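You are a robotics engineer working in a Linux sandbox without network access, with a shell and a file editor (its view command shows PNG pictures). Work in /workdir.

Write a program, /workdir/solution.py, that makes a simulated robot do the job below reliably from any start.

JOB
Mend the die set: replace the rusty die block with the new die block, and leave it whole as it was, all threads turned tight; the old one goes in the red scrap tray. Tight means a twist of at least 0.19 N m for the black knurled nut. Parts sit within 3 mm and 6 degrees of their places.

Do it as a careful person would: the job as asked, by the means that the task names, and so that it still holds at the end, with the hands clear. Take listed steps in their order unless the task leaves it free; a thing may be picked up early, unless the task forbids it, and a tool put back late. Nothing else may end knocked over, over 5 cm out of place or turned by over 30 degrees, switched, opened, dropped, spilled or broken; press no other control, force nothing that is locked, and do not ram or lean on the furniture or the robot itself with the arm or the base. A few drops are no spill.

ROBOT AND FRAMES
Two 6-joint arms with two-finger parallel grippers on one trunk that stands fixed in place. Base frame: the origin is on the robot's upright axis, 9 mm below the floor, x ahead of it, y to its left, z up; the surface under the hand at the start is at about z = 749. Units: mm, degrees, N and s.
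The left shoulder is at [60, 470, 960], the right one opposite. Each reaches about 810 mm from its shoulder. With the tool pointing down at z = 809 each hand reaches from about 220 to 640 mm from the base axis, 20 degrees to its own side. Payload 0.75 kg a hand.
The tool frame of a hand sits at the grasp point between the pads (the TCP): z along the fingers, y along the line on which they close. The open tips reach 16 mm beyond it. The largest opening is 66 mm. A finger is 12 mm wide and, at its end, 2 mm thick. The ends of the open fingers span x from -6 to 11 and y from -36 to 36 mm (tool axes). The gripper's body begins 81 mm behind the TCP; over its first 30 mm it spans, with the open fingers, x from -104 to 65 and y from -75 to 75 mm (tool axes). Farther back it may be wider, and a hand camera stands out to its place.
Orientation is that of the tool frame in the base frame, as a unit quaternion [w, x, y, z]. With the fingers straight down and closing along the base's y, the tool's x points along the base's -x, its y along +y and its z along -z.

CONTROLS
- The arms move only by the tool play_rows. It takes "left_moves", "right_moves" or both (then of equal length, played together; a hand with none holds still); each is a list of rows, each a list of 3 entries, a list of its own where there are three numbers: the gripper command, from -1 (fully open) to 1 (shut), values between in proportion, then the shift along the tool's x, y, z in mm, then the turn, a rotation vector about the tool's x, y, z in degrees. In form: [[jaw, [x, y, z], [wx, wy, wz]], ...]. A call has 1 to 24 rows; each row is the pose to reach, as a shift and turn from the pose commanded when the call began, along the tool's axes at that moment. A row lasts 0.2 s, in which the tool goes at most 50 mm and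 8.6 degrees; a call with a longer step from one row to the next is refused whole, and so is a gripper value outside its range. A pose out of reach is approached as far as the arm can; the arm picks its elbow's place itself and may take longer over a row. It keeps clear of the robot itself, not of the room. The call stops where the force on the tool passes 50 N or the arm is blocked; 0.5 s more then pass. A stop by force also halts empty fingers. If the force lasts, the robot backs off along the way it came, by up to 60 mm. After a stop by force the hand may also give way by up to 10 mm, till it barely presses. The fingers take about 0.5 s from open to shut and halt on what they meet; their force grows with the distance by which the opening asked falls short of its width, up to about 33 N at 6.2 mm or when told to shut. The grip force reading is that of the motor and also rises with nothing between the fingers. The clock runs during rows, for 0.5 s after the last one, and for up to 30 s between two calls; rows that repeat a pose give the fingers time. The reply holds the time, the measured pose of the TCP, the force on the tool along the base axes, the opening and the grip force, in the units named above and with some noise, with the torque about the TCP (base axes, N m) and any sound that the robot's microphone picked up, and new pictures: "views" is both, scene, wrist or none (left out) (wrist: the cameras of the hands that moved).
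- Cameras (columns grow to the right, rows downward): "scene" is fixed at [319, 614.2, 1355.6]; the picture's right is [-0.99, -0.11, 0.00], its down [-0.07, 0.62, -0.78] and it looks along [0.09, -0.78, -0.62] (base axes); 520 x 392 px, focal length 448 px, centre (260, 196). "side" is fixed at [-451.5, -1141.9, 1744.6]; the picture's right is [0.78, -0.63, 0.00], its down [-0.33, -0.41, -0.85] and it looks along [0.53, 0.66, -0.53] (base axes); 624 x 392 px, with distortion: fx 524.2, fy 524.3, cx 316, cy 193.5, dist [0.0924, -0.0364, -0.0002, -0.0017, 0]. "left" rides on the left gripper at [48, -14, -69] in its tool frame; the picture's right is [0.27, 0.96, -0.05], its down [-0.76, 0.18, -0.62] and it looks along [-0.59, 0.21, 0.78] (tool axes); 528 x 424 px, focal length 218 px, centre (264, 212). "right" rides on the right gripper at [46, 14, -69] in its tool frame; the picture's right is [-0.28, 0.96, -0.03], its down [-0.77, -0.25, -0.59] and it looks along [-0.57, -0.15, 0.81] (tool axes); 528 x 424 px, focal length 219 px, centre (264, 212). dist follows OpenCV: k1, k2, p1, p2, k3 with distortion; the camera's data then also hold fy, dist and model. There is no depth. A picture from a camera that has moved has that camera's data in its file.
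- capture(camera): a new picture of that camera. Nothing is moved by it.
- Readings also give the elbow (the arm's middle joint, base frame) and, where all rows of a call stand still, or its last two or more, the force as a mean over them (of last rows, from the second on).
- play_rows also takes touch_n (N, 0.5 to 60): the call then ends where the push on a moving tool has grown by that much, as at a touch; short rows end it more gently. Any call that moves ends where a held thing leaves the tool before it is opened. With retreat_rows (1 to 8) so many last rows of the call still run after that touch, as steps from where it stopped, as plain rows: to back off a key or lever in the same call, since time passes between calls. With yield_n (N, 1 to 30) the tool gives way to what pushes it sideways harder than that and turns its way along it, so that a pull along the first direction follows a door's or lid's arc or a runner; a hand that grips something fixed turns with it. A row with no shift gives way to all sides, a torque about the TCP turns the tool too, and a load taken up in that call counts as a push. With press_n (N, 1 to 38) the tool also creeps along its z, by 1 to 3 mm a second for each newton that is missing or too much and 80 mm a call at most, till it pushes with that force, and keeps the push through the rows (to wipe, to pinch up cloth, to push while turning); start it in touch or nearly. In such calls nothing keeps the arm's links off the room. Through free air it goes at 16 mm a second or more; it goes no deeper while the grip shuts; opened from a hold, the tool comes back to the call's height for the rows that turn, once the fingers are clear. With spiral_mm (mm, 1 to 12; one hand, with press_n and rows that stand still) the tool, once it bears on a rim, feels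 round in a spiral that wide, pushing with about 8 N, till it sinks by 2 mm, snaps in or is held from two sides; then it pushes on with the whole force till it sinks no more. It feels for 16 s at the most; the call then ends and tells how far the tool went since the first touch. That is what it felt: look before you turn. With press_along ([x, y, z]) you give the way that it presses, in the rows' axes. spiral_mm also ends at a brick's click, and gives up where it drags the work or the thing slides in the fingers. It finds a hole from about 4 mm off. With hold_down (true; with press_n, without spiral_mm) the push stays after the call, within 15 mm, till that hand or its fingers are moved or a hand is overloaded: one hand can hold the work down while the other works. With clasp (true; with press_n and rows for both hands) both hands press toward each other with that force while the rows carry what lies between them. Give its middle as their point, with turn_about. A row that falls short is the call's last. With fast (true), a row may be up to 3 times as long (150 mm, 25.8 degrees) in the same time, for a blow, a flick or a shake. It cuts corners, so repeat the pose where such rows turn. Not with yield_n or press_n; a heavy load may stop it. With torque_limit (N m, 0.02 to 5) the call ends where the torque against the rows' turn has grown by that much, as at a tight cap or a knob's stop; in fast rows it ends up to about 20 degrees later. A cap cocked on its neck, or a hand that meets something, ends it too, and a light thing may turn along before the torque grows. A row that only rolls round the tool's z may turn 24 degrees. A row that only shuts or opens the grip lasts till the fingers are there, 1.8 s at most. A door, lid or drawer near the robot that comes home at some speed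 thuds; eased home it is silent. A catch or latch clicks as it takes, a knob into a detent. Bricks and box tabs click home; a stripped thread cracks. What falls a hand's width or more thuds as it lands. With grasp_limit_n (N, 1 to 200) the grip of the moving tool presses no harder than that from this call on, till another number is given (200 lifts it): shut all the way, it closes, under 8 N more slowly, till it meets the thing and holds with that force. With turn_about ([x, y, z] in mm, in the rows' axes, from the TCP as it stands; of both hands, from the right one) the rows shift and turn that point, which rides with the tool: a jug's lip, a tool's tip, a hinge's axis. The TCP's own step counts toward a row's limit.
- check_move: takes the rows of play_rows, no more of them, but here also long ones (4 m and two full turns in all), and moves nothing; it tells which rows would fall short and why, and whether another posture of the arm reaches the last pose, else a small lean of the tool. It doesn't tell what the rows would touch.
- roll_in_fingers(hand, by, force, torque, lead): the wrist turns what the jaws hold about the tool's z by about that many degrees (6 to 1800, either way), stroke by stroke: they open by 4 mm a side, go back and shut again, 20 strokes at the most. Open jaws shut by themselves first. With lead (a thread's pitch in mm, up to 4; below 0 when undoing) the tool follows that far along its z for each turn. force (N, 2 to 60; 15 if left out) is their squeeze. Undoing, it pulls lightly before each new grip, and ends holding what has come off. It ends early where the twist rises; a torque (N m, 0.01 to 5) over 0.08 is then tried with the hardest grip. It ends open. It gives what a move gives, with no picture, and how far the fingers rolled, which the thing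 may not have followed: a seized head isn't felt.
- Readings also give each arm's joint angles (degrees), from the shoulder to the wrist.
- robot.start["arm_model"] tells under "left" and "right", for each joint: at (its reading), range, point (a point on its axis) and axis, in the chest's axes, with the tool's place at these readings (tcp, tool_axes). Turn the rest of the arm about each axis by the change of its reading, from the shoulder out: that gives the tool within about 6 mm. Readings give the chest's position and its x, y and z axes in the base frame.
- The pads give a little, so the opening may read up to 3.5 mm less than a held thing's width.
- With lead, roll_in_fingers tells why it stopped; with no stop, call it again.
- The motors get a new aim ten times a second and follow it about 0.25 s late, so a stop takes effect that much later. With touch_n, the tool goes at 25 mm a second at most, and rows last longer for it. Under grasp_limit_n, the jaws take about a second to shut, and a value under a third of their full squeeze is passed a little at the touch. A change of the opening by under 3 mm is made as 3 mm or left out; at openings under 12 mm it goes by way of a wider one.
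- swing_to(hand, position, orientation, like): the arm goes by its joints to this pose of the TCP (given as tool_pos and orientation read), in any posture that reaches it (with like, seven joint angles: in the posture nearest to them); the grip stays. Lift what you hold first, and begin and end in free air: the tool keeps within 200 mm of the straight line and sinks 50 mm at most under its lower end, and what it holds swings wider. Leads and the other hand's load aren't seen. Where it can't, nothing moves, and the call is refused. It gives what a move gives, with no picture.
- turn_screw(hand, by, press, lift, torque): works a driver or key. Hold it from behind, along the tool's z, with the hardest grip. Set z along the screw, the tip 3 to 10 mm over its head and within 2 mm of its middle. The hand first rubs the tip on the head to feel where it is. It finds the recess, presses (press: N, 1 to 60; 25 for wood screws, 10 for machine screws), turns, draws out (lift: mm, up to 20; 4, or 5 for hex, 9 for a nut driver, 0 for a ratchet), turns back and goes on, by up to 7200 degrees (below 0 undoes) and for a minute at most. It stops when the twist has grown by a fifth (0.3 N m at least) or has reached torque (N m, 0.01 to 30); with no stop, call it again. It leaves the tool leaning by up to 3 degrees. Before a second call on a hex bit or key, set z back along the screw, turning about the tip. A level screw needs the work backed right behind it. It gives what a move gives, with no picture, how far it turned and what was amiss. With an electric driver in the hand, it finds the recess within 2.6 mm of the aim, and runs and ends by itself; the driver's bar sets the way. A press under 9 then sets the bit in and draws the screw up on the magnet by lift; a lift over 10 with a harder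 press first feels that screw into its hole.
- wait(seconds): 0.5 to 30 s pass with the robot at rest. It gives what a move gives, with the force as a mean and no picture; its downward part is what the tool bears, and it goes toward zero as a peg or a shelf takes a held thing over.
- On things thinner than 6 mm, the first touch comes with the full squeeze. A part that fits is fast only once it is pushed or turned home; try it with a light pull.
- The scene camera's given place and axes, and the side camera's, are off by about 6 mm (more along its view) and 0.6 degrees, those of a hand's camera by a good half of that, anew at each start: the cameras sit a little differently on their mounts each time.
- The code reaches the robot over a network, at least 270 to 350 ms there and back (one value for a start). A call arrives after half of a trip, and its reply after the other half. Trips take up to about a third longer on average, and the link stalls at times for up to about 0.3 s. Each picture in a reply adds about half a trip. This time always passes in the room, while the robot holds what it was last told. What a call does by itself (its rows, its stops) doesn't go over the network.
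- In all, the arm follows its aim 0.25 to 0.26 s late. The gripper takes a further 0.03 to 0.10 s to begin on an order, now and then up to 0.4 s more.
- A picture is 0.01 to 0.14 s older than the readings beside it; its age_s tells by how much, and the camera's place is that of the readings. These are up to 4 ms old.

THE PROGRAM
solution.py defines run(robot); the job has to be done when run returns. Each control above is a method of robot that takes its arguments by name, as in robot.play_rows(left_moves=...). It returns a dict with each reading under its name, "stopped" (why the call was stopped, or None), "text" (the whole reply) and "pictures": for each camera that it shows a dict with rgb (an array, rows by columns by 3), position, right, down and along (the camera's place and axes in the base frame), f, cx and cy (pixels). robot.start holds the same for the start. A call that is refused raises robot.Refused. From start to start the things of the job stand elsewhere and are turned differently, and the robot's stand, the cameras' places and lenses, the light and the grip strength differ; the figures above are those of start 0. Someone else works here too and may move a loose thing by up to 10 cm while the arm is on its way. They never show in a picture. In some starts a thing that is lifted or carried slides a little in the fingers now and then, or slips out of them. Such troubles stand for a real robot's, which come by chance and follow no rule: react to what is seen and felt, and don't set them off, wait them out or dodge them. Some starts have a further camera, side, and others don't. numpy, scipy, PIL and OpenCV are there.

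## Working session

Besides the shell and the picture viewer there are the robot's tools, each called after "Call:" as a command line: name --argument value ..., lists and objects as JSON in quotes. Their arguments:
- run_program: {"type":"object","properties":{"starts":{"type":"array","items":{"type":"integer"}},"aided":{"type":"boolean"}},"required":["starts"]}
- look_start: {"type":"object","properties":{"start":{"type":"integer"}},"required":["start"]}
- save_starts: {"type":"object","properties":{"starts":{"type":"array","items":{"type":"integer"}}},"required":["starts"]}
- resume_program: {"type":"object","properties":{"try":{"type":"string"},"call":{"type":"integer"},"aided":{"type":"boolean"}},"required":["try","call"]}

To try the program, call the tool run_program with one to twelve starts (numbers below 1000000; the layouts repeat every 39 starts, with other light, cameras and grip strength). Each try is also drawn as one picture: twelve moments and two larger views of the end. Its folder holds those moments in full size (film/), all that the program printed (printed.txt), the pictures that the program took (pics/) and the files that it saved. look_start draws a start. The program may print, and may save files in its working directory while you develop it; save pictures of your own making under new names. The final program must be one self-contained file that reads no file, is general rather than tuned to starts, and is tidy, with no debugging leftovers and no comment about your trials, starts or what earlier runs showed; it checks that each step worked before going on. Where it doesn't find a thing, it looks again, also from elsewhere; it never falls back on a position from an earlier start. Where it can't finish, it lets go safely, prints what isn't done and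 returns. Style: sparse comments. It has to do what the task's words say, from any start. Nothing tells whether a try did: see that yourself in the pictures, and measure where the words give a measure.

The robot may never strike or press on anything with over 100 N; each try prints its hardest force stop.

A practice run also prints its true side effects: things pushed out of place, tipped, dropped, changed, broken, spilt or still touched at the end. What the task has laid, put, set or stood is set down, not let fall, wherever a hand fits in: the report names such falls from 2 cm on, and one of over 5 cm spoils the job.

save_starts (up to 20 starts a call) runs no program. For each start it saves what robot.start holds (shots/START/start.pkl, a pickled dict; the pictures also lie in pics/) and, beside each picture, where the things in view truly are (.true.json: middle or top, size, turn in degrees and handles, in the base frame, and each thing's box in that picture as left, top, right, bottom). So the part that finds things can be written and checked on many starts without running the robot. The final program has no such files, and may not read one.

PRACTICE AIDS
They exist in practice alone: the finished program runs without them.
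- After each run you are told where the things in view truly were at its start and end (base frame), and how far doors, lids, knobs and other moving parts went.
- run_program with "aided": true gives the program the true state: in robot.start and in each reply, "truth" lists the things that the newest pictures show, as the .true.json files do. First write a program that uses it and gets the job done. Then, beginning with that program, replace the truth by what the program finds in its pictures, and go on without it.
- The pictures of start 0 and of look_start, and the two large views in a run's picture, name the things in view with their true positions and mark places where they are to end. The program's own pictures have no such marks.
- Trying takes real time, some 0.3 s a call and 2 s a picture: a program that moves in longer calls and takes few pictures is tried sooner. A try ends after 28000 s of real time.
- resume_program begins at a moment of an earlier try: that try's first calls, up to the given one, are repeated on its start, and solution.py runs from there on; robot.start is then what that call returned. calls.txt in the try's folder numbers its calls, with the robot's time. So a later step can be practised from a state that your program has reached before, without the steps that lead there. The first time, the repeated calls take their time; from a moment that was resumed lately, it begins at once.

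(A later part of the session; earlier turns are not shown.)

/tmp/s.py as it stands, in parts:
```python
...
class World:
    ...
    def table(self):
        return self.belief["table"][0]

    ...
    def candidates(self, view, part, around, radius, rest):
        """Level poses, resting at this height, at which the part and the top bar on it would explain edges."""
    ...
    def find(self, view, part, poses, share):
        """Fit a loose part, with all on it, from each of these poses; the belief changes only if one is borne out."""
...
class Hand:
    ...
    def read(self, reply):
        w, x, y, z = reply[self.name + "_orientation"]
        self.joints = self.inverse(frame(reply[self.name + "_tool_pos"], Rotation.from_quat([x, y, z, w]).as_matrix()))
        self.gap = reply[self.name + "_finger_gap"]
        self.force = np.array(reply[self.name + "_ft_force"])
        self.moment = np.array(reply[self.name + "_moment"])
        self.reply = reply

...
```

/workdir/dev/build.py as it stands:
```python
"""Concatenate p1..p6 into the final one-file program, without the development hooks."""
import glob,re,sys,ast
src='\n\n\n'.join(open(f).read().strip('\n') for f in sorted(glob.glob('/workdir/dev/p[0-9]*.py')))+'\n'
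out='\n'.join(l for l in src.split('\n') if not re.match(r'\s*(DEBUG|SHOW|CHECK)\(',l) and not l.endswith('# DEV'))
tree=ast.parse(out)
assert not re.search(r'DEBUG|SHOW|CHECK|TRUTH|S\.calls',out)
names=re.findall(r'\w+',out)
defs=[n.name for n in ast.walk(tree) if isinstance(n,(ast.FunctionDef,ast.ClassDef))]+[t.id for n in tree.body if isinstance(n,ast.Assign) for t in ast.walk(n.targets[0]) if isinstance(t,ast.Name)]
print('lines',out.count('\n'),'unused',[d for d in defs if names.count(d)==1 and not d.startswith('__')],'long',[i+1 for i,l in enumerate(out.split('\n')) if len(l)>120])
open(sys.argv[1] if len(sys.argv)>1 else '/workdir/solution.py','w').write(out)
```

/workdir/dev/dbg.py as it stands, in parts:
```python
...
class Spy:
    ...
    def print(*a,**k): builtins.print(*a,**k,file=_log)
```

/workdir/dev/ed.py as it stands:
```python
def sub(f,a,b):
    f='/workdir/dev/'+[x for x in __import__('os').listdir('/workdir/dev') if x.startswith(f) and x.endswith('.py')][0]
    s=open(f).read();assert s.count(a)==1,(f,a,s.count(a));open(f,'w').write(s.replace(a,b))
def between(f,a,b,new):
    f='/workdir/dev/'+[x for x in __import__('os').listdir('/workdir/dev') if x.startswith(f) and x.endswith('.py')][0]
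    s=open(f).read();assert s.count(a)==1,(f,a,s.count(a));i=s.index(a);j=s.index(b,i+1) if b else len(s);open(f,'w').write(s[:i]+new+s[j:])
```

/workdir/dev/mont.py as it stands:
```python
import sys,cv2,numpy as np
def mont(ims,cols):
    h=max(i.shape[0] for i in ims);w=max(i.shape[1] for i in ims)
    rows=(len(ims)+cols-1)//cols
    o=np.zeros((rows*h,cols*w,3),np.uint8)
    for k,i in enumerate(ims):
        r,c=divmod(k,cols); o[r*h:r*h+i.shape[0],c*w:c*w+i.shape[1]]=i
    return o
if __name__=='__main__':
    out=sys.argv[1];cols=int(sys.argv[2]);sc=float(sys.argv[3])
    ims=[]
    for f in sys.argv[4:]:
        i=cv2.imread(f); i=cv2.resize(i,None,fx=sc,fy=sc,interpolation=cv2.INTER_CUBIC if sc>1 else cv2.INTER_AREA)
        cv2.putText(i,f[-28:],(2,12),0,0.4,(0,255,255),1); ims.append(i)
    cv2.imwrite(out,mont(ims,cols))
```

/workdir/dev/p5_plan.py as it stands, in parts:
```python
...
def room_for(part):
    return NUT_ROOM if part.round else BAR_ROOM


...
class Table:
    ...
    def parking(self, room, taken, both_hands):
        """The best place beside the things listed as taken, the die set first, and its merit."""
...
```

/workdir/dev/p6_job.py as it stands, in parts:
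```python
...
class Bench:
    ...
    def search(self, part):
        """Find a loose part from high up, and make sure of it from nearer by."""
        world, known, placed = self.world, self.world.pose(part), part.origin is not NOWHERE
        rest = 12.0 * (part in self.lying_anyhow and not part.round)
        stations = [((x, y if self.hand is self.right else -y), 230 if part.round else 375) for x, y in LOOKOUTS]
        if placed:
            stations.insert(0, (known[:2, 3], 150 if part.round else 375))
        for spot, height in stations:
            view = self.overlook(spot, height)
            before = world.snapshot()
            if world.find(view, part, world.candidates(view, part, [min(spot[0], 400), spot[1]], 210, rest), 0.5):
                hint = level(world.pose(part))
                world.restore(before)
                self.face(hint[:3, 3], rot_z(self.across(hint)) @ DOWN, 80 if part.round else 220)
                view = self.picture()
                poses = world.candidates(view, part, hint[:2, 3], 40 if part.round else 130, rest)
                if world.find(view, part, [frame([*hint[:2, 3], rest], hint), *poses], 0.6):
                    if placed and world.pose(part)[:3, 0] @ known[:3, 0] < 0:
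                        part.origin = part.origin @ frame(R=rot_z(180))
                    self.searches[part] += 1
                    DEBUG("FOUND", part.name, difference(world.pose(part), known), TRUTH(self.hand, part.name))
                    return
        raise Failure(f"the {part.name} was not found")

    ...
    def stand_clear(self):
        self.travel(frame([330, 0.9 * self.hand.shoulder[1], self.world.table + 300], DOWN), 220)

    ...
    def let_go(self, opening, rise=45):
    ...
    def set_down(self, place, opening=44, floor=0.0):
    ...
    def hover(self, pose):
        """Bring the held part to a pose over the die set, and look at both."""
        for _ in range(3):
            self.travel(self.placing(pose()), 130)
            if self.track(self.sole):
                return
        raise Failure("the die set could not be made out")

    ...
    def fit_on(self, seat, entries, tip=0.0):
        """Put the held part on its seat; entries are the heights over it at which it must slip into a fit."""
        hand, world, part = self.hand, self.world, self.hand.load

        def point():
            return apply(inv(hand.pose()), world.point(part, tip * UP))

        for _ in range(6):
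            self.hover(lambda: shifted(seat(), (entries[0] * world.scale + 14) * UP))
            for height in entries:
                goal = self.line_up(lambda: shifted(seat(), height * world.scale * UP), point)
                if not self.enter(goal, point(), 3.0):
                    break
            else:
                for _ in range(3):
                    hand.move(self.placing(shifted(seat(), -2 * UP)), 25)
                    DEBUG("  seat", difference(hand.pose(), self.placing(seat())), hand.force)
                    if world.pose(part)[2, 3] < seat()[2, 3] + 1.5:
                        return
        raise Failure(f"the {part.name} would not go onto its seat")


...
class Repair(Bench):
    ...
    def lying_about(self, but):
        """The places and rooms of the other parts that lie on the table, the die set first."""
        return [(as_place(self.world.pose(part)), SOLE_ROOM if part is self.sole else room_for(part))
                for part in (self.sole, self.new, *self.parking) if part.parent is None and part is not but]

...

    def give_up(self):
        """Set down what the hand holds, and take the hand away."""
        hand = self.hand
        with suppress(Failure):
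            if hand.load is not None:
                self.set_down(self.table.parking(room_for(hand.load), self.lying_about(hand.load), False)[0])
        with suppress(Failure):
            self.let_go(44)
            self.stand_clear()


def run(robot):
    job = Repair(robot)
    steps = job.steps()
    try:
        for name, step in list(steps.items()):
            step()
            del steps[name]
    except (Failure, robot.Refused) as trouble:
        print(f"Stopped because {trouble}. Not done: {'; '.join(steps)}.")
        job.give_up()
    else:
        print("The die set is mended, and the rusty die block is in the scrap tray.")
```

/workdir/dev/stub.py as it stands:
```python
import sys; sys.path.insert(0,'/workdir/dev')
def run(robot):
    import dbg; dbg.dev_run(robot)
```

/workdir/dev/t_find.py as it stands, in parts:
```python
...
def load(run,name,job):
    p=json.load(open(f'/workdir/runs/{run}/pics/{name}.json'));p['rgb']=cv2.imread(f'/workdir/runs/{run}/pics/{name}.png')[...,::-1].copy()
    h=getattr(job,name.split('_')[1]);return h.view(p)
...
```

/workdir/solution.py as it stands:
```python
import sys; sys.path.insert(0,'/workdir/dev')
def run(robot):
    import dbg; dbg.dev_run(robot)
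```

```bash
cd /workdir && cat > dev/exp.py <<'E'
import sys;sys.path.insert(0,'/workdir/dev')
from dbg import *
import glob,re
for d in sorted(glob.glob('/workdir/runs/03[135]_*')+glob.glob('/workdir/runs/02[78]_*')):
    t=open(d+'/log.txt').read()
    m=re.search(r'== take_apart done: call (\d+)(.*)== fit_new_block done: call (\d+) t \d+ k (\S+)',t,re.S)
    if not m: continue
    seq=''.join('|' if l.startswith('  line') else 'e' if l.startswith('  enter') else '' for l in m[2].split('\n'))
    tr=[l for l in open(d+'/trace.txt') if l[0]!=' ' and int(m[1])<int(l.split()[0])<int(m[3]) and 'lower' in l]
    q=np.array(re.search(r' q \[(.*?)\]',tr[-1])[1].split(),float)
    seat=re.findall(r'seat (\[.*?\])',m[2])[-1]
    if len(seq)>5: print(d[-12:],m[4],'lean',round(180-q[1]-q[2]-q[4]),'q',q,seq,seat)
E
python dev/exp.py
```

```text
/027_start57 1.054 lean 3 q [ 53.5  38.   81.7   2.2  57.2 -18.4] |e|eeee [ 0.61 -0.27  0.44 -0.13  0.01  0.09]
028_start106 0.995 lean 0 q [ 50.6  37.6  83.3  -5.3  58.8 -28. ] |ee|ee [-0.18 -0.75  1.08 -0.26 -0.08  0.01]
028_start107 0.951 lean 2 q [ 45.6  36.1  86.7  -2.3  55.7 154.5] |e|eee [-1.07 -1.64  0.11 -0.34  0.2   0.23]
/028_start78 0.989 lean -1 q [45.6 38.2 81.6 -1.7 60.9 40.4] |e|eeee [-0.57 -0.73  0.73 -0.41  0.36  0.2 ]
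/028_start98 0.959 lean 4 q [ 61.8  36.3  86.4   6.1  53.5 -27.7] |e|eeee [ 0.12  0.09  1.04  0.06 -0.32 -0.01]
031_start113 0.970 lean 4 q [ 45.3  40.4  79.4   1.7  56.  -34.5] |ee|ee [ 0.7   0.32  0.79 -0.12  0.06 -0.01]
031_start115 1.073 lean 4 q [ 42.5  36.8  83.3  -4.3  56.  124.7] |ee|eeee [ 0.29 -0.3   0.63  0.07 -0.15 -0.13]
031_start136 0.962 lean 0 q [ 42.1  36.7  87.8  -0.5  55.1 -25.5] |e|eee [-0.36 -1.35  0.05 -0.25  0.53 -0.06]
031_start137 0.955 lean 4 q [ 61.5  37.3  84.6   6.5  54.4 -27.8] |e|eee [-0.13 -1.51  0.29 -0.19  0.04 -0.21]
031_start142 0.926 lean 0 q [ 39.8  36.6  86.3   3.2  57.  -10. ] |e|eee [ 0.16 -0.7   0.26 -0.16 -0.03  0.09]
033_start201 1.079 lean 4 q [ 56.7  37.9  83.4   2.1  54.8 -36.5] |ee|eee|ee|eee|e|eeeee|e|eeee [ 0.33 -0.2   1.1   0.15 -0.34  0.24]
033_start208 0.949 lean 0 q [ 48.7  37.   85.6   3.5  57.8 -50.1] |e|eee [ 0.7  -0.03  0.35 -0.3   0.24  0.05]
033_start209 0.964 lean 1 q [ 59.5  37.3  83.4   2.1  58.  -46.7] |e|eeeee|e|eeee [ 0.26 -0.45 -0.2  -0.01  0.02  0.09]
035_start213 1.054 lean 3 q [ 54.8  39.   80.9   2.8  57.5 -19. ] |ee|eee [-0.39 -0.98  0.85 -0.08  0.1  -0.05]
035_start215 0.958 lean 4 q [ 61.6  37.   85.7   5.9  53.6 -26.1] |ee|ee [ 0.42  0.08  0.77  0.02 -0.06 -0.08]
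035_start216 0.925 lean 10 q [43.7 37.  87.  -9.  46.1 43.5] |e|eeeee [-0.58 -0.45  0.69 -0.13  0.05  0.28]
035_start217 0.944 lean 1 q [42.8 38.7 81.5  0.  58.4 86.4] |e|eee [-0.71 -0.35  1.02  0.17  0.34 -0.75]
035_start218 0.954 lean 16 q [ 50.5  28.4 108.8  45.2  27.  -85.9] |e|eee [ 2.13  1.88  1.36  0.65 -0.32 -0.22]
035_start222 1.029 lean 10 q [ 33.1  31.  102.2  45.6  36.3 -84.1] |e|eeeee|ee|eeeee|e|eeeee [ 0.07 -2.14  0.59 -0.1   0.52  0.01]
```

```bash
cd /workdir/dev && cat > /tmp/e.py <<'E'
from ed import *
sub('p6','''        for _ in range(6):
            self.hover(''','''        for _ in range(10):
            self.hover(''')
sub('p6','except (Failure, robot.Refused) as trouble:','except Exception as trouble:')
between('p6','    def give_up(','def run(','''    def give_up(self):
        """Set down what the hand holds, and take the hand away."""
        hand = self.hand
        with suppress(Failure, hand.robot.Refused):
            if hand.load is not None:
                self.set_down(self.table.parking(room_for(hand.load), self.lying_about(hand.load), False)[0])
        with suppress(Failure, hand.robot.Refused):
            self.let_go(44)
            self.stand_clear()


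''')
E
PYTHONPATH=. python /tmp/e.py && python build.py && cp ../solution.py /workdir/dev/built_036.txt
```

```text
lines 1847 unused ['run'] long []
```

Call:
run_program --starts '[225,226,227,228,229,230,231,232,233,234,235,236]'

```text
start 225: the program ran to its end; ended at 1066 s after 647 calls; force stops 0; side effects: none; picture: runs/036_start225/film.png
truly, at the start (base frame, mm): die set sole middle [442.0, 10.0, 758.0], turned -32.0 degrees; new die block middle [564.0, -308.0, 751.0], turned 65.0 degrees; punch pin middle [356.0, 64.0, 756.0], turned -32.0 degrees; punch pin middle [442.0, 10.0, 756.0], turned -32.0 degrees; punch pin middle [528.0, -44.0, 756.0], turned -32.0 degrees; blue retainer middle [442.0, 10.0, 775.0], turned -32.0 degrees; black knurled nut middle [399.0, 37.0, 786.0], turned -32.0 degrees; black knurled nut middle [485.0, -17.0, 787.0], turned 179.0 degrees; rusty die block middle [442.0, 10.0, 748.0], turned -32.0 degrees; red scrap tray top [436.0, 199.0, 735.0], turned -83.0 degrees; red scrap tray middle [436.0, 199.0, 748.0], turned -83.0 degrees; die set leaflet middle [757.0, -30.0, 864.0], turned -86.0 degrees; spares board middle [537.0, -397.0, 741.0], turned -44.0 degrees
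truly, at the end (base frame, mm): die set sole middle [442.0, 12.0, 758.0], turned -33.0 degrees; new die block middle [442.0, 12.0, 748.0], turned -33.0 degrees; punch pin middle [357.0, 68.0, 756.0], turned -33.0 degrees; blue retainer middle [441.0, 12.0, 775.0], turned 147.0 degrees; black knurled nut middle [399.0, 40.0, 786.0], turned 158.0 degrees; black knurled nut middle [484.0, -16.0, 786.0], turned 77.0 degrees; rusty die block middle [437.0, 197.0, 742.0], turned 7.0 degrees; red scrap tray top [436.0, 199.0, 735.0], turned -83.0 degrees; spares board middle [537.0, -397.0, 741.0], turned -44.0 degrees; red scrap tray middle [436.0, 199.0, 748.0], turned -83.0 degrees
The die set is mended, and the rusty die block is in the scrap tray.

start 226: the program ran to its end; ended at 1352 s after 829 calls; force stops 0; side effects: none; picture: runs/036_start226/film.png
truly, at the start (base frame, mm): die set sole middle [474.0, -38.0, 767.0], turned -122.0 degrees; new die block middle [480.0, -308.0, 758.0], turned -168.0 degrees; punch pin middle [417.0, -128.0, 765.0], turned -122.0 degrees; blue retainer middle [474.0, -38.0, 785.0], turned -122.0 degrees; black knurled nut middle [503.0, 7.0, 798.0], turned 86.0 degrees; black knurled nut middle [446.0, -83.0, 797.0], turned -122.0 degrees; rusty die block middle [474.0, -38.0, 757.0], turned -122.0 degrees; red scrap tray top [404.0, 273.0, 744.0], turned -86.0 degrees; spares board middle [510.0, -332.0, 750.0], turned -105.0 degrees; red scrap tray middle [404.0, 273.0, 757.0], turned -86.0 degrees; die set leaflet middle [747.0, -16.0, 872.0], turned -86.0 degrees
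truly, at the end (base frame, mm): die set sole middle [472.0, -38.0, 767.0], turned -126.0 degrees; new die block middle [472.0, -38.0, 757.0], turned -126.0 degrees; punch pin middle [409.0, -124.0, 765.0], turned -145.0 degrees; blue retainer middle [472.0, -38.0, 785.0], turned -127.0 degrees; black knurled nut middle [503.0, 5.0, 797.0], turned 34.0 degrees; black knurled nut middle [440.0, -81.0, 797.0], turned 15.0 degrees; rusty die block middle [404.0, 270.0, 751.0], turned -177.0 degrees; red scrap tray top [404.0, 273.0, 744.0], turned -86.0 degrees; red scrap tray middle [404.0, 273.0, 757.0], turned -86.0 degrees; spares board middle [510.0, -332.0, 750.0], turned -105.0 degrees
the rusty die block slipped out of the fingers
the rusty die block slipped out of the fingers
The die set is mended, and the rusty die block is in the scrap tray.

start 227: the program ran to its end; ended at 1176 s after 742 calls; force stops 0; side effects: none; picture: runs/036_start227/film.png
truly, at the start (base frame, mm): die set sole middle [456.0, -200.0, 770.0], turned -136.0 degrees; new die block middle [330.0, -460.0, 762.0], turned 164.0 degrees; punch pin middle [456.0, -200.0, 768.0], turned -136.0 degrees; punch pin middle [380.0, -275.0, 768.0], turned -136.0 degrees; blue retainer middle [456.0, -200.0, 788.0], turned -136.0 degrees; black knurled nut middle [495.0, -163.0, 800.0], turned -136.0 degrees; black knurled nut middle [418.0, -238.0, 800.0], turned -136.0 degrees; rusty die block middle [456.0, -200.0, 759.0], turned -136.0 degrees; red scrap tray top [582.0, 158.0, 746.0], turned -53.0 degrees; red scrap tray middle [582.0, 158.0, 759.0], turned -53.0 degrees; die set leaflet middle [712.0, -237.0, 875.0], turned -95.0 degrees; spares board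 middle [369.0, -542.0, 753.0], turned -100.0 degrees
truly, at the end (base frame, mm): die set sole middle [458.0, -205.0, 770.0], turned -134.0 degrees; new die block middle [459.0, -205.0, 759.0], turned -134.0 degrees; punch pin middle [384.0, -282.0, 768.0], turned -118.0 degrees; blue retainer middle [458.0, -205.0, 788.0], turned -134.0 degrees; black knurled nut middle [496.0, -167.0, 800.0], turned -68.0 degrees; black knurled nut middle [421.0, -244.0, 800.0], turned -75.0 degrees; rusty die block middle [582.0, 155.0, 754.0], turned 37.0 degrees; red scrap tray top [582.0, 158.0, 746.0], turned -53.0 degrees; spares board middle [369.0, -542.0, 753.0], turned -100.0 degrees
The die set is mended, and the rusty die block is in the scrap tray.

start 228: the program ran to its end; ended at 1258 s after 773 calls; force stops 2, the hardest at 50 N; side effects: none; picture: runs/036_start228/film.png
truly, at the start (base frame, mm): die set sole middle [484.0, -61.0, 774.0], turned -56.0 degrees; new die block middle [427.0, -352.0, 766.0], turned 43.0 degrees; punch pin middle [422.0, 31.0, 772.0], turned -56.0 degrees; blue retainer middle [484.0, -61.0, 793.0], turned -56.0 degrees; black knurled nut middle [453.0, -15.0, 805.0], turned -56.0 degrees; black knurled nut middle [515.0, -107.0, 805.0], turned -56.0 degrees; rusty die block middle [484.0, -61.0, 764.0], turned -56.0 degrees; red scrap tray top [444.0, 241.0, 750.0], turned -74.0 degrees; red scrap tray middle [444.0, 241.0, 764.0], turned -74.0 degrees; spares board middle [494.0, -419.0, 756.0], turned -90.0 degrees; die set leaflet middle [720.0, -53.0, 878.0], turned -83.0 degrees
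truly, at the end (base frame, mm): die set sole middle [468.0, -71.0, 774.0], turned -63.0 degrees; new die block middle [467.0, -71.0, 764.0], turned -63.0 degrees; punch pin middle [467.0, -71.0, 772.0], turned -92.0 degrees; blue retainer middle [467.0, -71.0, 793.0], turned 117.0 degrees; black knurled nut middle [442.0, -21.0, 805.0], turned 133.0 degrees; black knurled nut middle [493.0, -120.0, 805.0], turned 117.0 degrees; rusty die block middle [443.0, 239.0, 757.0], turned 16.0 degrees; red scrap tray top [444.0, 241.0, 750.0], turned -74.0 degrees; spares board middle [494.0, -419.0, 756.0], turned -90.0 degrees; red scrap tray middle [444.0, 241.0, 764.0], turned -74.0 degrees
The die set is mended, and the rusty die block is in the scrap tray.

start 229: the program ran to its end; ended at 1162 s after 686 calls; force stops 0; side effects: none; picture: runs/036_start229/film.png
truly, at the start (base frame, mm): die set sole middle [460.0, -109.0, 777.0], turned -80.0 degrees; new die block middle [446.0, -339.0, 760.0], turned 137.0 degrees; blue retainer middle [460.0, -109.0, 795.0], turned -80.0 degrees; black knurled nut middle [450.0, -55.0, 808.0], turned -80.0 degrees; black knurled nut middle [469.0, -162.0, 808.0], turned -76.0 degrees; rusty die block middle [460.0, -109.0, 766.0], turned -80.0 degrees; red scrap tray top [526.0, 196.0, 753.0], turned -90.0 degrees; die set leaflet middle [741.0, -214.0, 881.0], turned -93.0 degrees; red scrap tray middle [526.0, 196.0, 766.0], turned -90.0 degrees; spares board middle [428.0, -503.0, 759.0], turned -113.0 degrees
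truly, at the end (base frame, mm): die set sole middle [459.0, -111.0, 777.0], turned -80.0 degrees; new die block middle [459.0, -111.0, 766.0], turned -80.0 degrees; punch pin middle [458.0, -111.0, 775.0], turned -82.0 degrees; punch pin middle [478.0, -218.0, 775.0], turned -59.0 degrees; blue retainer middle [460.0, -111.0, 795.0], turned -80.0 degrees; black knurled nut middle [450.0, -58.0, 807.0], turned 124.0 degrees; black knurled nut middle [469.0, -165.0, 807.0], turned 140.0 degrees; rusty die block middle [525.0, 192.0, 760.0], turned -1.0 degrees; red scrap tray top [526.0, 196.0, 753.0], turned -90.0 degrees; spares board middle [428.0, -503.0, 759.0], turned -113.0 degrees; red scrap tray middle [526.0, 196.0, 766.0], turned -90.0 degrees
The die set is mended, and the rusty die block is in the scrap tray.

start 230: the program ran to its end; ended at 988 s after 582 calls; force stops 0; side effects: none; picture: runs/036_start230/film.png
truly, at the start (base frame, mm): die set sole middle [439.0, -98.0, 771.0], turned -126.0 degrees; new die block middle [531.0, -340.0, 764.0], turned -22.0 degrees; punch pin middle [439.0, -98.0, 769.0], turned -126.0 degrees; blue retainer middle [439.0, -98.0, 789.0], turned -126.0 degrees; black knurled nut middle [470.0, -56.0, 800.0], turned -126.0 degrees; black knurled nut middle [408.0, -141.0, 800.0], turned -126.0 degrees; rusty die block middle [439.0, -98.0, 761.0], turned -126.0 degrees; red scrap tray top [495.0, 199.0, 748.0], turned -124.0 degrees; red scrap tray middle [495.0, 199.0, 761.0], turned -124.0 degrees; spares board middle [510.0, -386.0, 754.0], turned -95.0 degrees
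truly, at the end (base frame, mm): die set sole middle [438.0, -100.0, 771.0], turned -125.0 degrees; new die block middle [438.0, -100.0, 761.0], turned -125.0 degrees; blue retainer middle [439.0, -100.0, 789.0], turned -125.0 degrees; black knurled nut middle [468.0, -57.0, 800.0], turned -137.0 degrees; black knurled nut middle [408.0, -143.0, 800.0], turned -131.0 degrees; rusty die block middle [495.0, 195.0, 755.0], turned -35.0 degrees; red scrap tray top [495.0, 199.0, 748.0], turned -124.0 degrees; spares board middle [511.0, -386.0, 754.0], turned -95.0 degrees; red scrap tray middle [495.0, 199.0, 761.0], turned -124.0 degrees
The die set is mended, and the rusty die block is in the scrap tray.

start 231: the program ran to its end; ended at 1129 s after 679 calls; force stops 0; side effects: none; picture: runs/036_start231/film.png
truly, at the start (base frame, mm): die set sole middle [339.0, -3.0, 757.0], turned -118.0 degrees; new die block middle [469.0, -275.0, 744.0], turned 82.0 degrees; punch pin middle [386.0, 87.0, 755.0], turned -118.0 degrees; punch pin middle [339.0, -3.0, 755.0], turned -118.0 degrees; punch pin middle [293.0, -93.0, 755.0], turned -118.0 degrees; blue retainer middle [339.0, -3.0, 774.0], turned -118.0 degrees; black knurled nut middle [363.0, 42.0, 786.0], turned 80.0 degrees; black knurled nut middle [316.0, -48.0, 786.0], turned 33.0 degrees; rusty die block middle [339.0, -3.0, 747.0], turned -118.0 degrees; red scrap tray top [423.0, 317.0, 735.0], turned -72.0 degrees; red scrap tray middle [423.0, 317.0, 747.0], turned -72.0 degrees; die set leaflet middle [718.0, -58.0, 864.0], turned -85.0 degrees; spares board middle [482.0, -364.0, 741.0], turned -77.0 degrees
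truly, at the end (base frame, mm): die set sole middle [354.0, -16.0, 757.0], turned -117.0 degrees; new die block middle [353.0, -16.0, 747.0], turned -117.0 degrees; punch pin middle [400.0, 74.0, 755.0], turned -140.0 degrees; punch pin middle [353.0, -15.0, 755.0], turned -71.0 degrees; punch pin middle [307.0, -106.0, 755.0], turned -138.0 degrees; blue retainer middle [353.0, -15.0, 774.0], turned -117.0 degrees; black knurled nut middle [377.0, 29.0, 786.0], turned -149.0 degrees; black knurled nut middle [330.0, -60.0, 786.0], turned 110.0 degrees; rusty die block middle [424.0, 316.0, 742.0], turned -163.0 degrees; red scrap tray top [423.0, 317.0, 735.0], turned -72.0 degrees; red scrap tray middle [423.0, 317.0, 747.0], turned -72.0 degrees; spares board middle [482.0, -364.0, 741.0], turned -77.0 degrees
The die set is mended, and the rusty die block is in the scrap tray.

start 232: the program ran to its end; ended at 1031 s after 602 calls; force stops 0; side effects: none; picture: runs/036_start232/film.png
truly, at the start (base frame, mm): die set sole middle [500.0, -67.0, 779.0], turned -63.0 degrees; new die block middle [469.0, -384.0, 771.0], turned -176.0 degrees; punch pin middle [448.0, 36.0, 777.0], turned -63.0 degrees; punch pin middle [500.0, -67.0, 777.0], turned -63.0 degrees; punch pin middle [552.0, -170.0, 777.0], turned -63.0 degrees; blue retainer middle [500.0, -67.0, 798.0], turned -63.0 degrees; black knurled nut middle [474.0, -16.0, 813.0], turned 99.0 degrees; black knurled nut middle [526.0, -119.0, 812.0], turned 113.0 degrees; rusty die block middle [500.0, -67.0, 768.0], turned -63.0 degrees; red scrap tray top [451.0, 188.0, 753.0], turned -87.0 degrees; red scrap tray middle [451.0, 188.0, 768.0], turned -87.0 degrees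; spares board middle [478.0, -449.0, 760.0], turned -83.0 degrees; die set leaflet middle [757.0, -92.0, 882.0], turned -86.0 degrees
truly, at the end (base frame, mm): die set sole middle [496.0, -58.0, 779.0], turned -65.0 degrees; new die block middle [496.0, -57.0, 768.0], turned -65.0 degrees; punch pin middle [545.0, -162.0, 777.0], turned -78.0 degrees; blue retainer middle [496.0, -58.0, 798.0], turned 115.0 degrees; black knurled nut middle [471.0, -5.0, 811.0], turned 20.0 degrees; black knurled nut middle [521.0, -110.0, 811.0], turned -19.0 degrees; rusty die block middle [447.0, 189.0, 761.0], turned -177.0 degrees; red scrap tray top [451.0, 188.0, 753.0], turned -87.0 degrees; spares board middle [478.0, -449.0, 760.0], turned -83.0 degrees; red scrap tray middle [451.0, 188.0, 768.0], turned -87.0 degrees
The die set is mended, and the rusty die block is in the scrap tray.

start 233: the program ran to its end; ended at 1115 s after 627 calls; force stops 0; side effects: none; picture: runs/036_start233/film.png
truly, at the start (base frame, mm): die set sole middle [403.0, -73.0, 773.0], turned -70.0 degrees; new die block middle [532.0, -400.0, 764.0], turned 167.0 degrees; punch pin middle [442.0, -179.0, 771.0], turned -70.0 degrees; blue retainer middle [403.0, -73.0, 792.0], turned -70.0 degrees; black knurled nut middle [383.0, -20.0, 804.0], turned -70.0 degrees; black knurled nut middle [423.0, -126.0, 805.0], turned -69.0 degrees; rusty die block middle [403.0, -73.0, 762.0], turned -70.0 degrees; red scrap tray top [649.0, 252.0, 748.0], turned -85.0 degrees; red scrap tray middle [649.0, 252.0, 762.0], turned -85.0 degrees
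truly, at the end (base frame, mm): die set sole middle [444.0, -189.0, 773.0], turned -36.0 degrees; new die block middle [444.0, -189.0, 762.0], turned -37.0 degrees; punch pin middle [353.0, -122.0, 771.0], turned -73.0 degrees; punch pin middle [444.0, -189.0, 771.0], turned 9.0 degrees; punch pin middle [534.0, -256.0, 771.0], turned -59.0 degrees; blue retainer middle [444.0, -189.0, 792.0], turned -36.0 degrees; black knurled nut middle [398.0, -155.0, 804.0], turned -135.0 degrees; black knurled nut middle [489.0, -222.0, 804.0], turned -20.0 degrees; rusty die block middle [442.0, -63.0, 751.0], turned -42.0 degrees; red scrap tray top [649.0, 252.0, 748.0], turned -85.0 degrees; spares board middle [463.0, -433.0, 754.0], turned -100.0 degrees
Stopped because the scrap tray was not found. Not done: put the rusty die block in the scrap tray; slide the die set back.

start 234: the program ran to its end; ended at 1080 s after 626 calls; force stops 0; side effects: none; picture: runs/036_start234/film.png
truly, at the start (base frame, mm): die set sole middle [481.0, -109.0, 777.0], turned -129.0 degrees; new die block middle [430.0, -345.0, 768.0], turned 148.0 degrees; punch pin middle [548.0, -26.0, 775.0], turned -129.0 degrees; punch pin middle [481.0, -109.0, 775.0], turned -129.0 degrees; punch pin middle [414.0, -192.0, 775.0], turned -129.0 degrees; blue retainer middle [481.0, -109.0, 795.0], turned -129.0 degrees; black knurled nut middle [515.0, -67.0, 808.0], turned 139.0 degrees; black knurled nut middle [448.0, -150.0, 808.0], turned -82.0 degrees; rusty die block middle [481.0, -109.0, 767.0], turned -129.0 degrees; red scrap tray top [439.0, 141.0, 753.0], turned -103.0 degrees; red scrap tray middle [439.0, 141.0, 767.0], turned -103.0 degrees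; spares board middle [387.0, -402.0, 760.0], turned -98.0 degrees; die set leaflet middle [704.0, -147.0, 882.0], turned -100.0 degrees
truly, at the end (base frame, mm): die set sole middle [482.0, -111.0, 777.0], turned -131.0 degrees; new die block middle [482.0, -111.0, 767.0], turned -131.0 degrees; punch pin middle [552.0, -30.0, 775.0], turned 169.0 degrees; punch pin middle [482.0, -111.0, 775.0], turned 171.0 degrees; punch pin middle [411.0, -191.0, 775.0], turned 154.0 degrees; blue retainer middle [482.0, -110.0, 795.0], turned -131.0 degrees; black knurled nut middle [517.0, -70.0, 807.0], turned -76.0 degrees; black knurled nut middle [447.0, -151.0, 807.0], turned 56.0 degrees; rusty die block middle [439.0, 139.0, 761.0], turned 166.0 degrees; red scrap tray top [439.0, 141.0, 753.0], turned -103.0 degrees; spares board middle [387.0, -402.0, 760.0], turned -98.0 degrees; red scrap tray middle [439.0, 141.0, 767.0], turned -103.0 degrees
The die set is mended, and the rusty die block is in the scrap tray.

start 235: the program ran to its end; ended at 1184 s after 681 calls; force stops 0; side effects: none; picture: runs/036_start235/film.png
truly, at the start (base frame, mm): die set sole middle [444.0, -53.0, 777.0], turned -53.0 degrees; new die block middle [381.0, -412.0, 768.0], turned 4.0 degrees; punch pin middle [374.0, 40.0, 775.0], turned -53.0 degrees; punch pin middle [444.0, -53.0, 775.0], turned -53.0 degrees; punch pin middle [515.0, -146.0, 775.0], turned -53.0 degrees; blue retainer middle [444.0, -53.0, 797.0], turned -53.0 degrees; black knurled nut middle [409.0, -7.0, 810.0], turned 53.0 degrees; black knurled nut middle [480.0, -100.0, 811.0], turned 63.0 degrees; rusty die block middle [444.0, -53.0, 766.0], turned -53.0 degrees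; red scrap tray top [490.0, 208.0, 751.0], turned -78.0 degrees; red scrap tray middle [490.0, 208.0, 766.0], turned -78.0 degrees; spares board middle [490.0, -468.0, 758.0], turned -81.0 degrees; die set leaflet middle [755.0, -85.0, 880.0], turned -85.0 degrees
truly, at the end (base frame, mm): die set sole middle [452.0, -61.0, 777.0], turned -55.0 degrees; new die block middle [452.0, -62.0, 766.0], turned -55.0 degrees; punch pin middle [385.0, 34.0, 775.0], turned -71.0 degrees; punch pin middle [452.0, -62.0, 775.0], turned -72.0 degrees; punch pin middle [519.0, -157.0, 775.0], turned -57.0 degrees; blue retainer middle [452.0, -62.0, 797.0], turned 125.0 degrees; black knurled nut middle [418.0, -14.0, 810.0], turned -137.0 degrees; black knurled nut middle [485.0, -109.0, 810.0], turned -5.0 degrees; rusty die block middle [489.0, 211.0, 760.0], turned 12.0 degrees; red scrap tray top [488.0, 213.0, 751.0], turned -78.0 degrees; spares board middle [490.0, -468.0, 758.0], turned -81.0 degrees; red scrap tray middle [488.0, 213.0, 766.0], turned -78.0 degrees
The die set is mended, and the rusty die block is in the scrap tray.

start 236: the program ran to its end; ended at 1116 s after 683 calls; force stops 0; side effects: none; picture: runs/036_start236/film.png
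truly, at the start (base frame, mm): die set sole middle [434.0, -95.0, 769.0], turned -91.0 degrees; new die block middle [502.0, -411.0, 760.0], turned -32.0 degrees; punch pin middle [436.0, 22.0, 767.0], turned -91.0 degrees; punch pin middle [432.0, -211.0, 767.0], turned -91.0 degrees; blue retainer middle [434.0, -95.0, 789.0], turned -91.0 degrees; black knurled nut middle [435.0, -36.0, 803.0], turned -48.0 degrees; black knurled nut middle [433.0, -153.0, 803.0], turned -111.0 degrees; rusty die block middle [434.0, -95.0, 758.0], turned -91.0 degrees; red scrap tray top [447.0, 205.0, 743.0], turned -76.0 degrees; red scrap tray middle [447.0, 205.0, 758.0], turned -76.0 degrees; spares board middle [422.0, -458.0, 750.0], turned -104.0 degrees; die set leaflet middle [715.0, -52.0, 872.0], turned -93.0 degrees
truly, at the end (base frame, mm): die set sole middle [433.0, -92.0, 769.0], turned -92.0 degrees; new die block middle [432.0, -92.0, 758.0], turned -92.0 degrees; punch pin middle [436.0, 24.0, 767.0], turned -117.0 degrees; punch pin middle [432.0, -92.0, 767.0], turned -136.0 degrees; punch pin middle [429.0, -209.0, 767.0], turned -138.0 degrees; blue retainer middle [432.0, -92.0, 789.0], turned -92.0 degrees; black knurled nut middle [434.0, -34.0, 802.0], turned 134.0 degrees; black knurled nut middle [431.0, -150.0, 802.0], turned 87.0 degrees; rusty die block middle [447.0, 205.0, 751.0], turned -166.0 degrees; red scrap tray top [447.0, 205.0, 743.0], turned -76.0 degrees; spares board middle [422.0, -458.0, 750.0], turned -104.0 degrees; red scrap tray middle [447.0, 205.0, 758.0], turned -76.0 degrees
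The die set is mended, and the rusty die block is in the scrap tray.
```

```bash
cd /workdir && ls runs/036_start233/pics/*left.png | xargs -n1 basename | tr '\n' ' '; python dev/mont.py /tmp/m.png 3 0.8 $(ls runs/036_start233/pics/*left.png | sed -n 6,11p); grep -v "play_rows$\|capture$" runs/036_start228/calls.txt | cut -c1-200 | head; tail -2 runs/036_start228/calls.txt;  grep -v "play_rows$\|capture$" runs/036_start226/calls.txt | cut -c1-200 | head
```

```text
000_left.png 657_left.png 659_left.png 661_left.png 664_left.png 669_left.png 671_left.png 673_left.png 675_left.png 677_left.png 679_left.png 681_left.png 772 1253.8 s capture
773 1257.4 s play_rows
```

View /tmp/m.png

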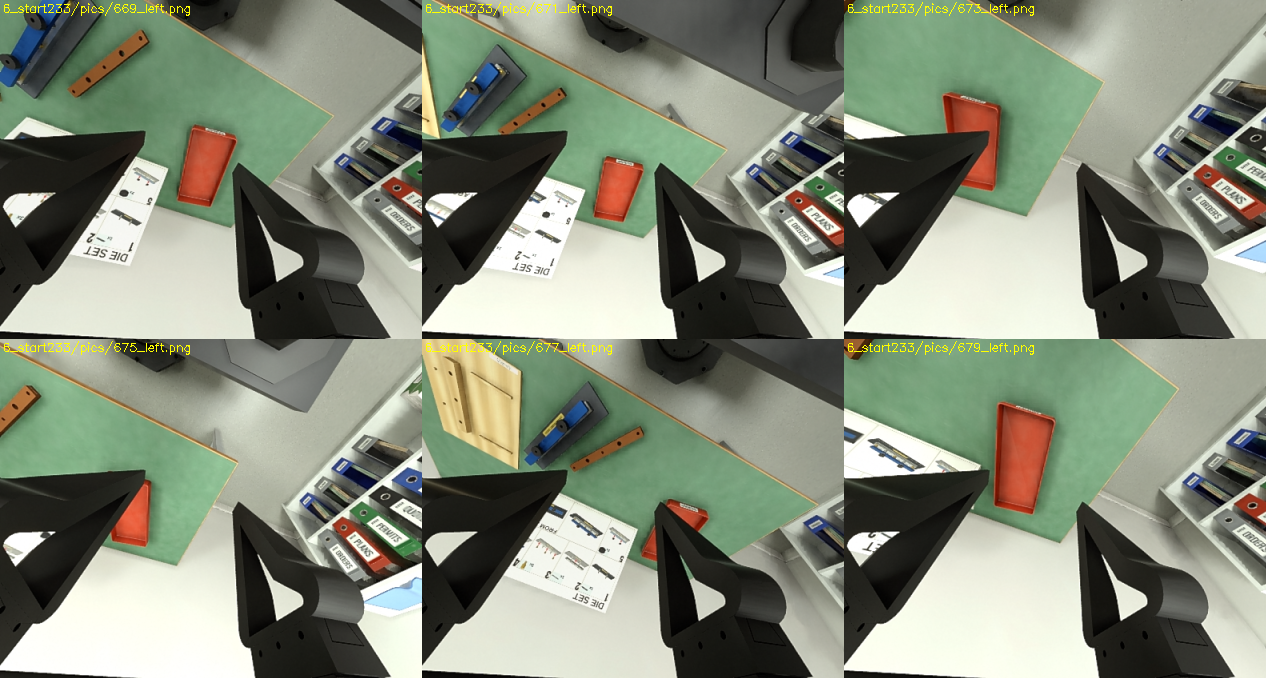

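Call:
save_starts --starts '[300,301,302,303,304,305,306,307,308,309,310,311,312,313,314,315,316,317,318,319]'

```text
shots/300: start.pkl, pics/000_scene.true.json, pics/000_right.true.json, pics/000_left.true.json, pics/000_side.true.json
shots/301: start.pkl, pics/000_scene.true.json, pics/000_right.true.json, pics/000_left.true.json, pics/000_side.true.json
shots/302: start.pkl, pics/000_scene.true.json, pics/000_right.true.json, pics/000_left.true.json, pics/000_side.true.json
shots/303: start.pkl, pics/000_scene.true.json, pics/000_right.true.json, pics/000_left.true.json, pics/000_side.true.json
shots/304: start.pkl, pics/000_scene.true.json, pics/000_right.true.json, pics/000_left.true.json, pics/000_side.true.json
shots/305: start.pkl, pics/000_scene.true.json, pics/000_right.true.json, pics/000_left.true.json, pics/000_side.true.json
shots/306: start.pkl, pics/000_scene.true.json, pics/000_right.true.json, pics/000_left.true.json, pics/000_side.true.json
shots/307: start.pkl, pics/000_scene.true.json, pics/000_right.true.json, pics/000_left.true.json, pics/000_side.true.json
shots/308: start.pkl, pics/000_scene.true.json, pics/000_right.true.json, pics/000_left.true.json, pics/000_side.true.json
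shots/309: start.pkl, pics/000_scene.true.json, pics/000_right.true.json, pics/000_left.true.json, pics/000_side.true.json
shots/310: start.pkl, pics/000_scene.true.json, pics/000_right.true.json, pics/000_left.true.json, pics/000_side.true.json
shots/311: start.pkl, pics/000_scene.true.json, pics/000_right.true.json, pics/000_left.true.json, pics/000_side.true.json
shots/312: start.pkl, pics/000_scene.true.json, pics/000_right.true.json, pics/000_left.true.json, pics/000_side.true.json
shots/313: start.pkl, pics/000_scene.true.json, pics/000_right.true.json, pics/000_left.true.json, pics/000_side.true.json
shots/314: start.pkl, pics/000_scene.true.json, pics/000_right.true.json, pics/000_left.true.json, pics/000_side.true.json
shots/315: start.pkl, pics/000_scene.true.json, pics/000_right.true.json, pics/000_left.true.json, pics/000_side.true.json
shots/316: start.pkl, pics/000_scene.true.json, pics/000_right.true.json, pics/000_left.true.json, pics/000_side.true.json
shots/317: start.pkl, pics/000_scene.true.json, pics/000_right.true.json, pics/000_left.true.json, pics/000_side.true.json
shots/318: start.pkl, pics/000_scene.true.json, pics/000_right.true.json, pics/000_left.true.json, pics/000_side.true.json
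shots/319: start.pkl, pics/000_scene.true.json, pics/000_right.true.json, pics/000_left.true.json, pics/000_side.true.json
```

```bash
cd /workdir && ls shots | tr '\n' ' '; ls shots/311 shots/311/pics; python - <<'E'
import json,glob
for s in (38,311):
    T={}
    for f in glob.glob(f'/workdir/shots/{s}/pics/*.true.json'):
        d=json.load(open(f))
        for t in (d if isinstance(d,list) else d.get('things',[])):
            if 'centre' in t: T[t['name']]=(t['centre'],t['yaw'],t['tilt'])
    print(s,T)
E
```

```text
0 1 10 11 12 13 14 15 16 17 18 19 2 20 21 22 23 24 25 26 27 28 29 3 30 300 301 302 303 304 305 306 307 308 309 31 310 311 312 313 314 315 316 317 318 319 32 33 34 35 36 37 38 39 4 5 6 7 8 9 shots/311:
pics
start.pkl

shots/311/pics:
000_left.json
000_left.png
000_left.true.json
000_right.json
000_right.png
000_right.true.json
000_scene.json
000_scene.png
000_scene.true.json
000_side.json
000_side.png
000_side.true.json
38 {'die set sole': ([403.0, -73.0, 773.0], -70.0, 0), 'new die block': ([532.0, -400.0, 764.0], 167.0, 3), 'blue retainer': ([403.0, -73.0, 792.0], -70.0, 0), 'black knurled nut': ([423.0, -126.0, 805.0], -69.0, 0), 'rusty die block': ([403.0, -73.0, 762.0], -70.0, 0), 'red scrap tray': ([649.0, 252.0, 762.0], -85.0, 0), 'spares board': ([463.0, -433.0, 754.0], -100.0, 0)}
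311 {'die set sole': ([403.0, -73.0, 773.0], -70.0, 0), 'new die block': ([532.0, -400.0, 764.0], 167.0, 3), 'blue retainer': ([403.0, -73.0, 792.0], -70.0, 0), 'black knurled nut': ([423.0, -126.0, 805.0], -69.0, 0), 'rusty die block': ([403.0, -73.0, 762.0], -70.0, 0), 'spares board': ([463.0, -433.0, 754.0], -100.0, 0), 'red scrap tray': ([649.0, 252.0, 762.0], -85.0, 0)}
```

```bash
cd /workdir && python - <<'E'
import json,glob,numpy as np
A={}
for s in range(39):
    T={}
    for f in glob.glob(f'/workdir/shots/{s}/pics/*.true.json'):
        d=json.load(open(f))
        for t in (d if isinstance(d,list) else d.get('things',[])):
            if 'centre' in t: T[t['name']]=(*t['centre'],t['yaw'],t['tilt'],s)
    for k,v in T.items(): A.setdefault(k,[]).append(v)
for k,sh in(('die set sole',-470),('new die block',-470),('red scrap tray',470),('die set leaflet',0)):
    a=np.array(A[k]);st=np.hypot(a[:,0]-60,a[:,1]-sh);o=np.argsort(-st)[:5]
    print(k,len(a),a.min(0)[:5],a.max(0)[:5],'far',[(int(a[i,5]),int(st[i])) for i in o],'near',int(st.min()))
print(A.keys())
E
cd dev && cat > /tmp/e.py <<'E'
from ed import *
sub('p6','''            if world.find(view, part, world.candidates(view, part, [min(spot[0], 400), spot[1]], 210, rest), 0.5):
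''','''            around = [min(spot[0], 420), spot[1]] if part.round else spot
            if world.find(view, part, world.candidates(view, part, around, 210, rest), 0.5):
''')
E
PYTHONPATH=. python /tmp/e.py; cd ..; cp dev/stub.py solution.py
```

```text
die set sole 39 [ 280. -200.  757. -167.    0.] [500. 122. 779. -26.   0.] far [(10, 666), (21, 643), (15, 630), (8, 629), (30, 613)] near 472
new die block 39 [ 330. -473.  743. -176.    0.] [ 575. -183.  771.  178.   18.] far [(27, 533), (23, 532), (30, 529), (20, 506), (35, 488)] near 270
red scrap tray 39 [ 382.  126.  747. -124.    0.] [649. 372. 768. -53.   0.] far [(11, 639), (38, 628), (32, 608), (34, 540), (27, 540)] near 347
die set leaflet 24 [ 641. -259.  864. -100.    0.] [765.  68. 882. -81.   0.] far [(27, 711), (11, 704), (22, 701), (29, 700), (3, 700)] near 584
dict_keys(['die set sole', 'new die block', 'punch pin', 'blue retainer', 'black knurled nut', 'rusty die block', 'red scrap tray', 'spares board', 'die set leaflet'])
```

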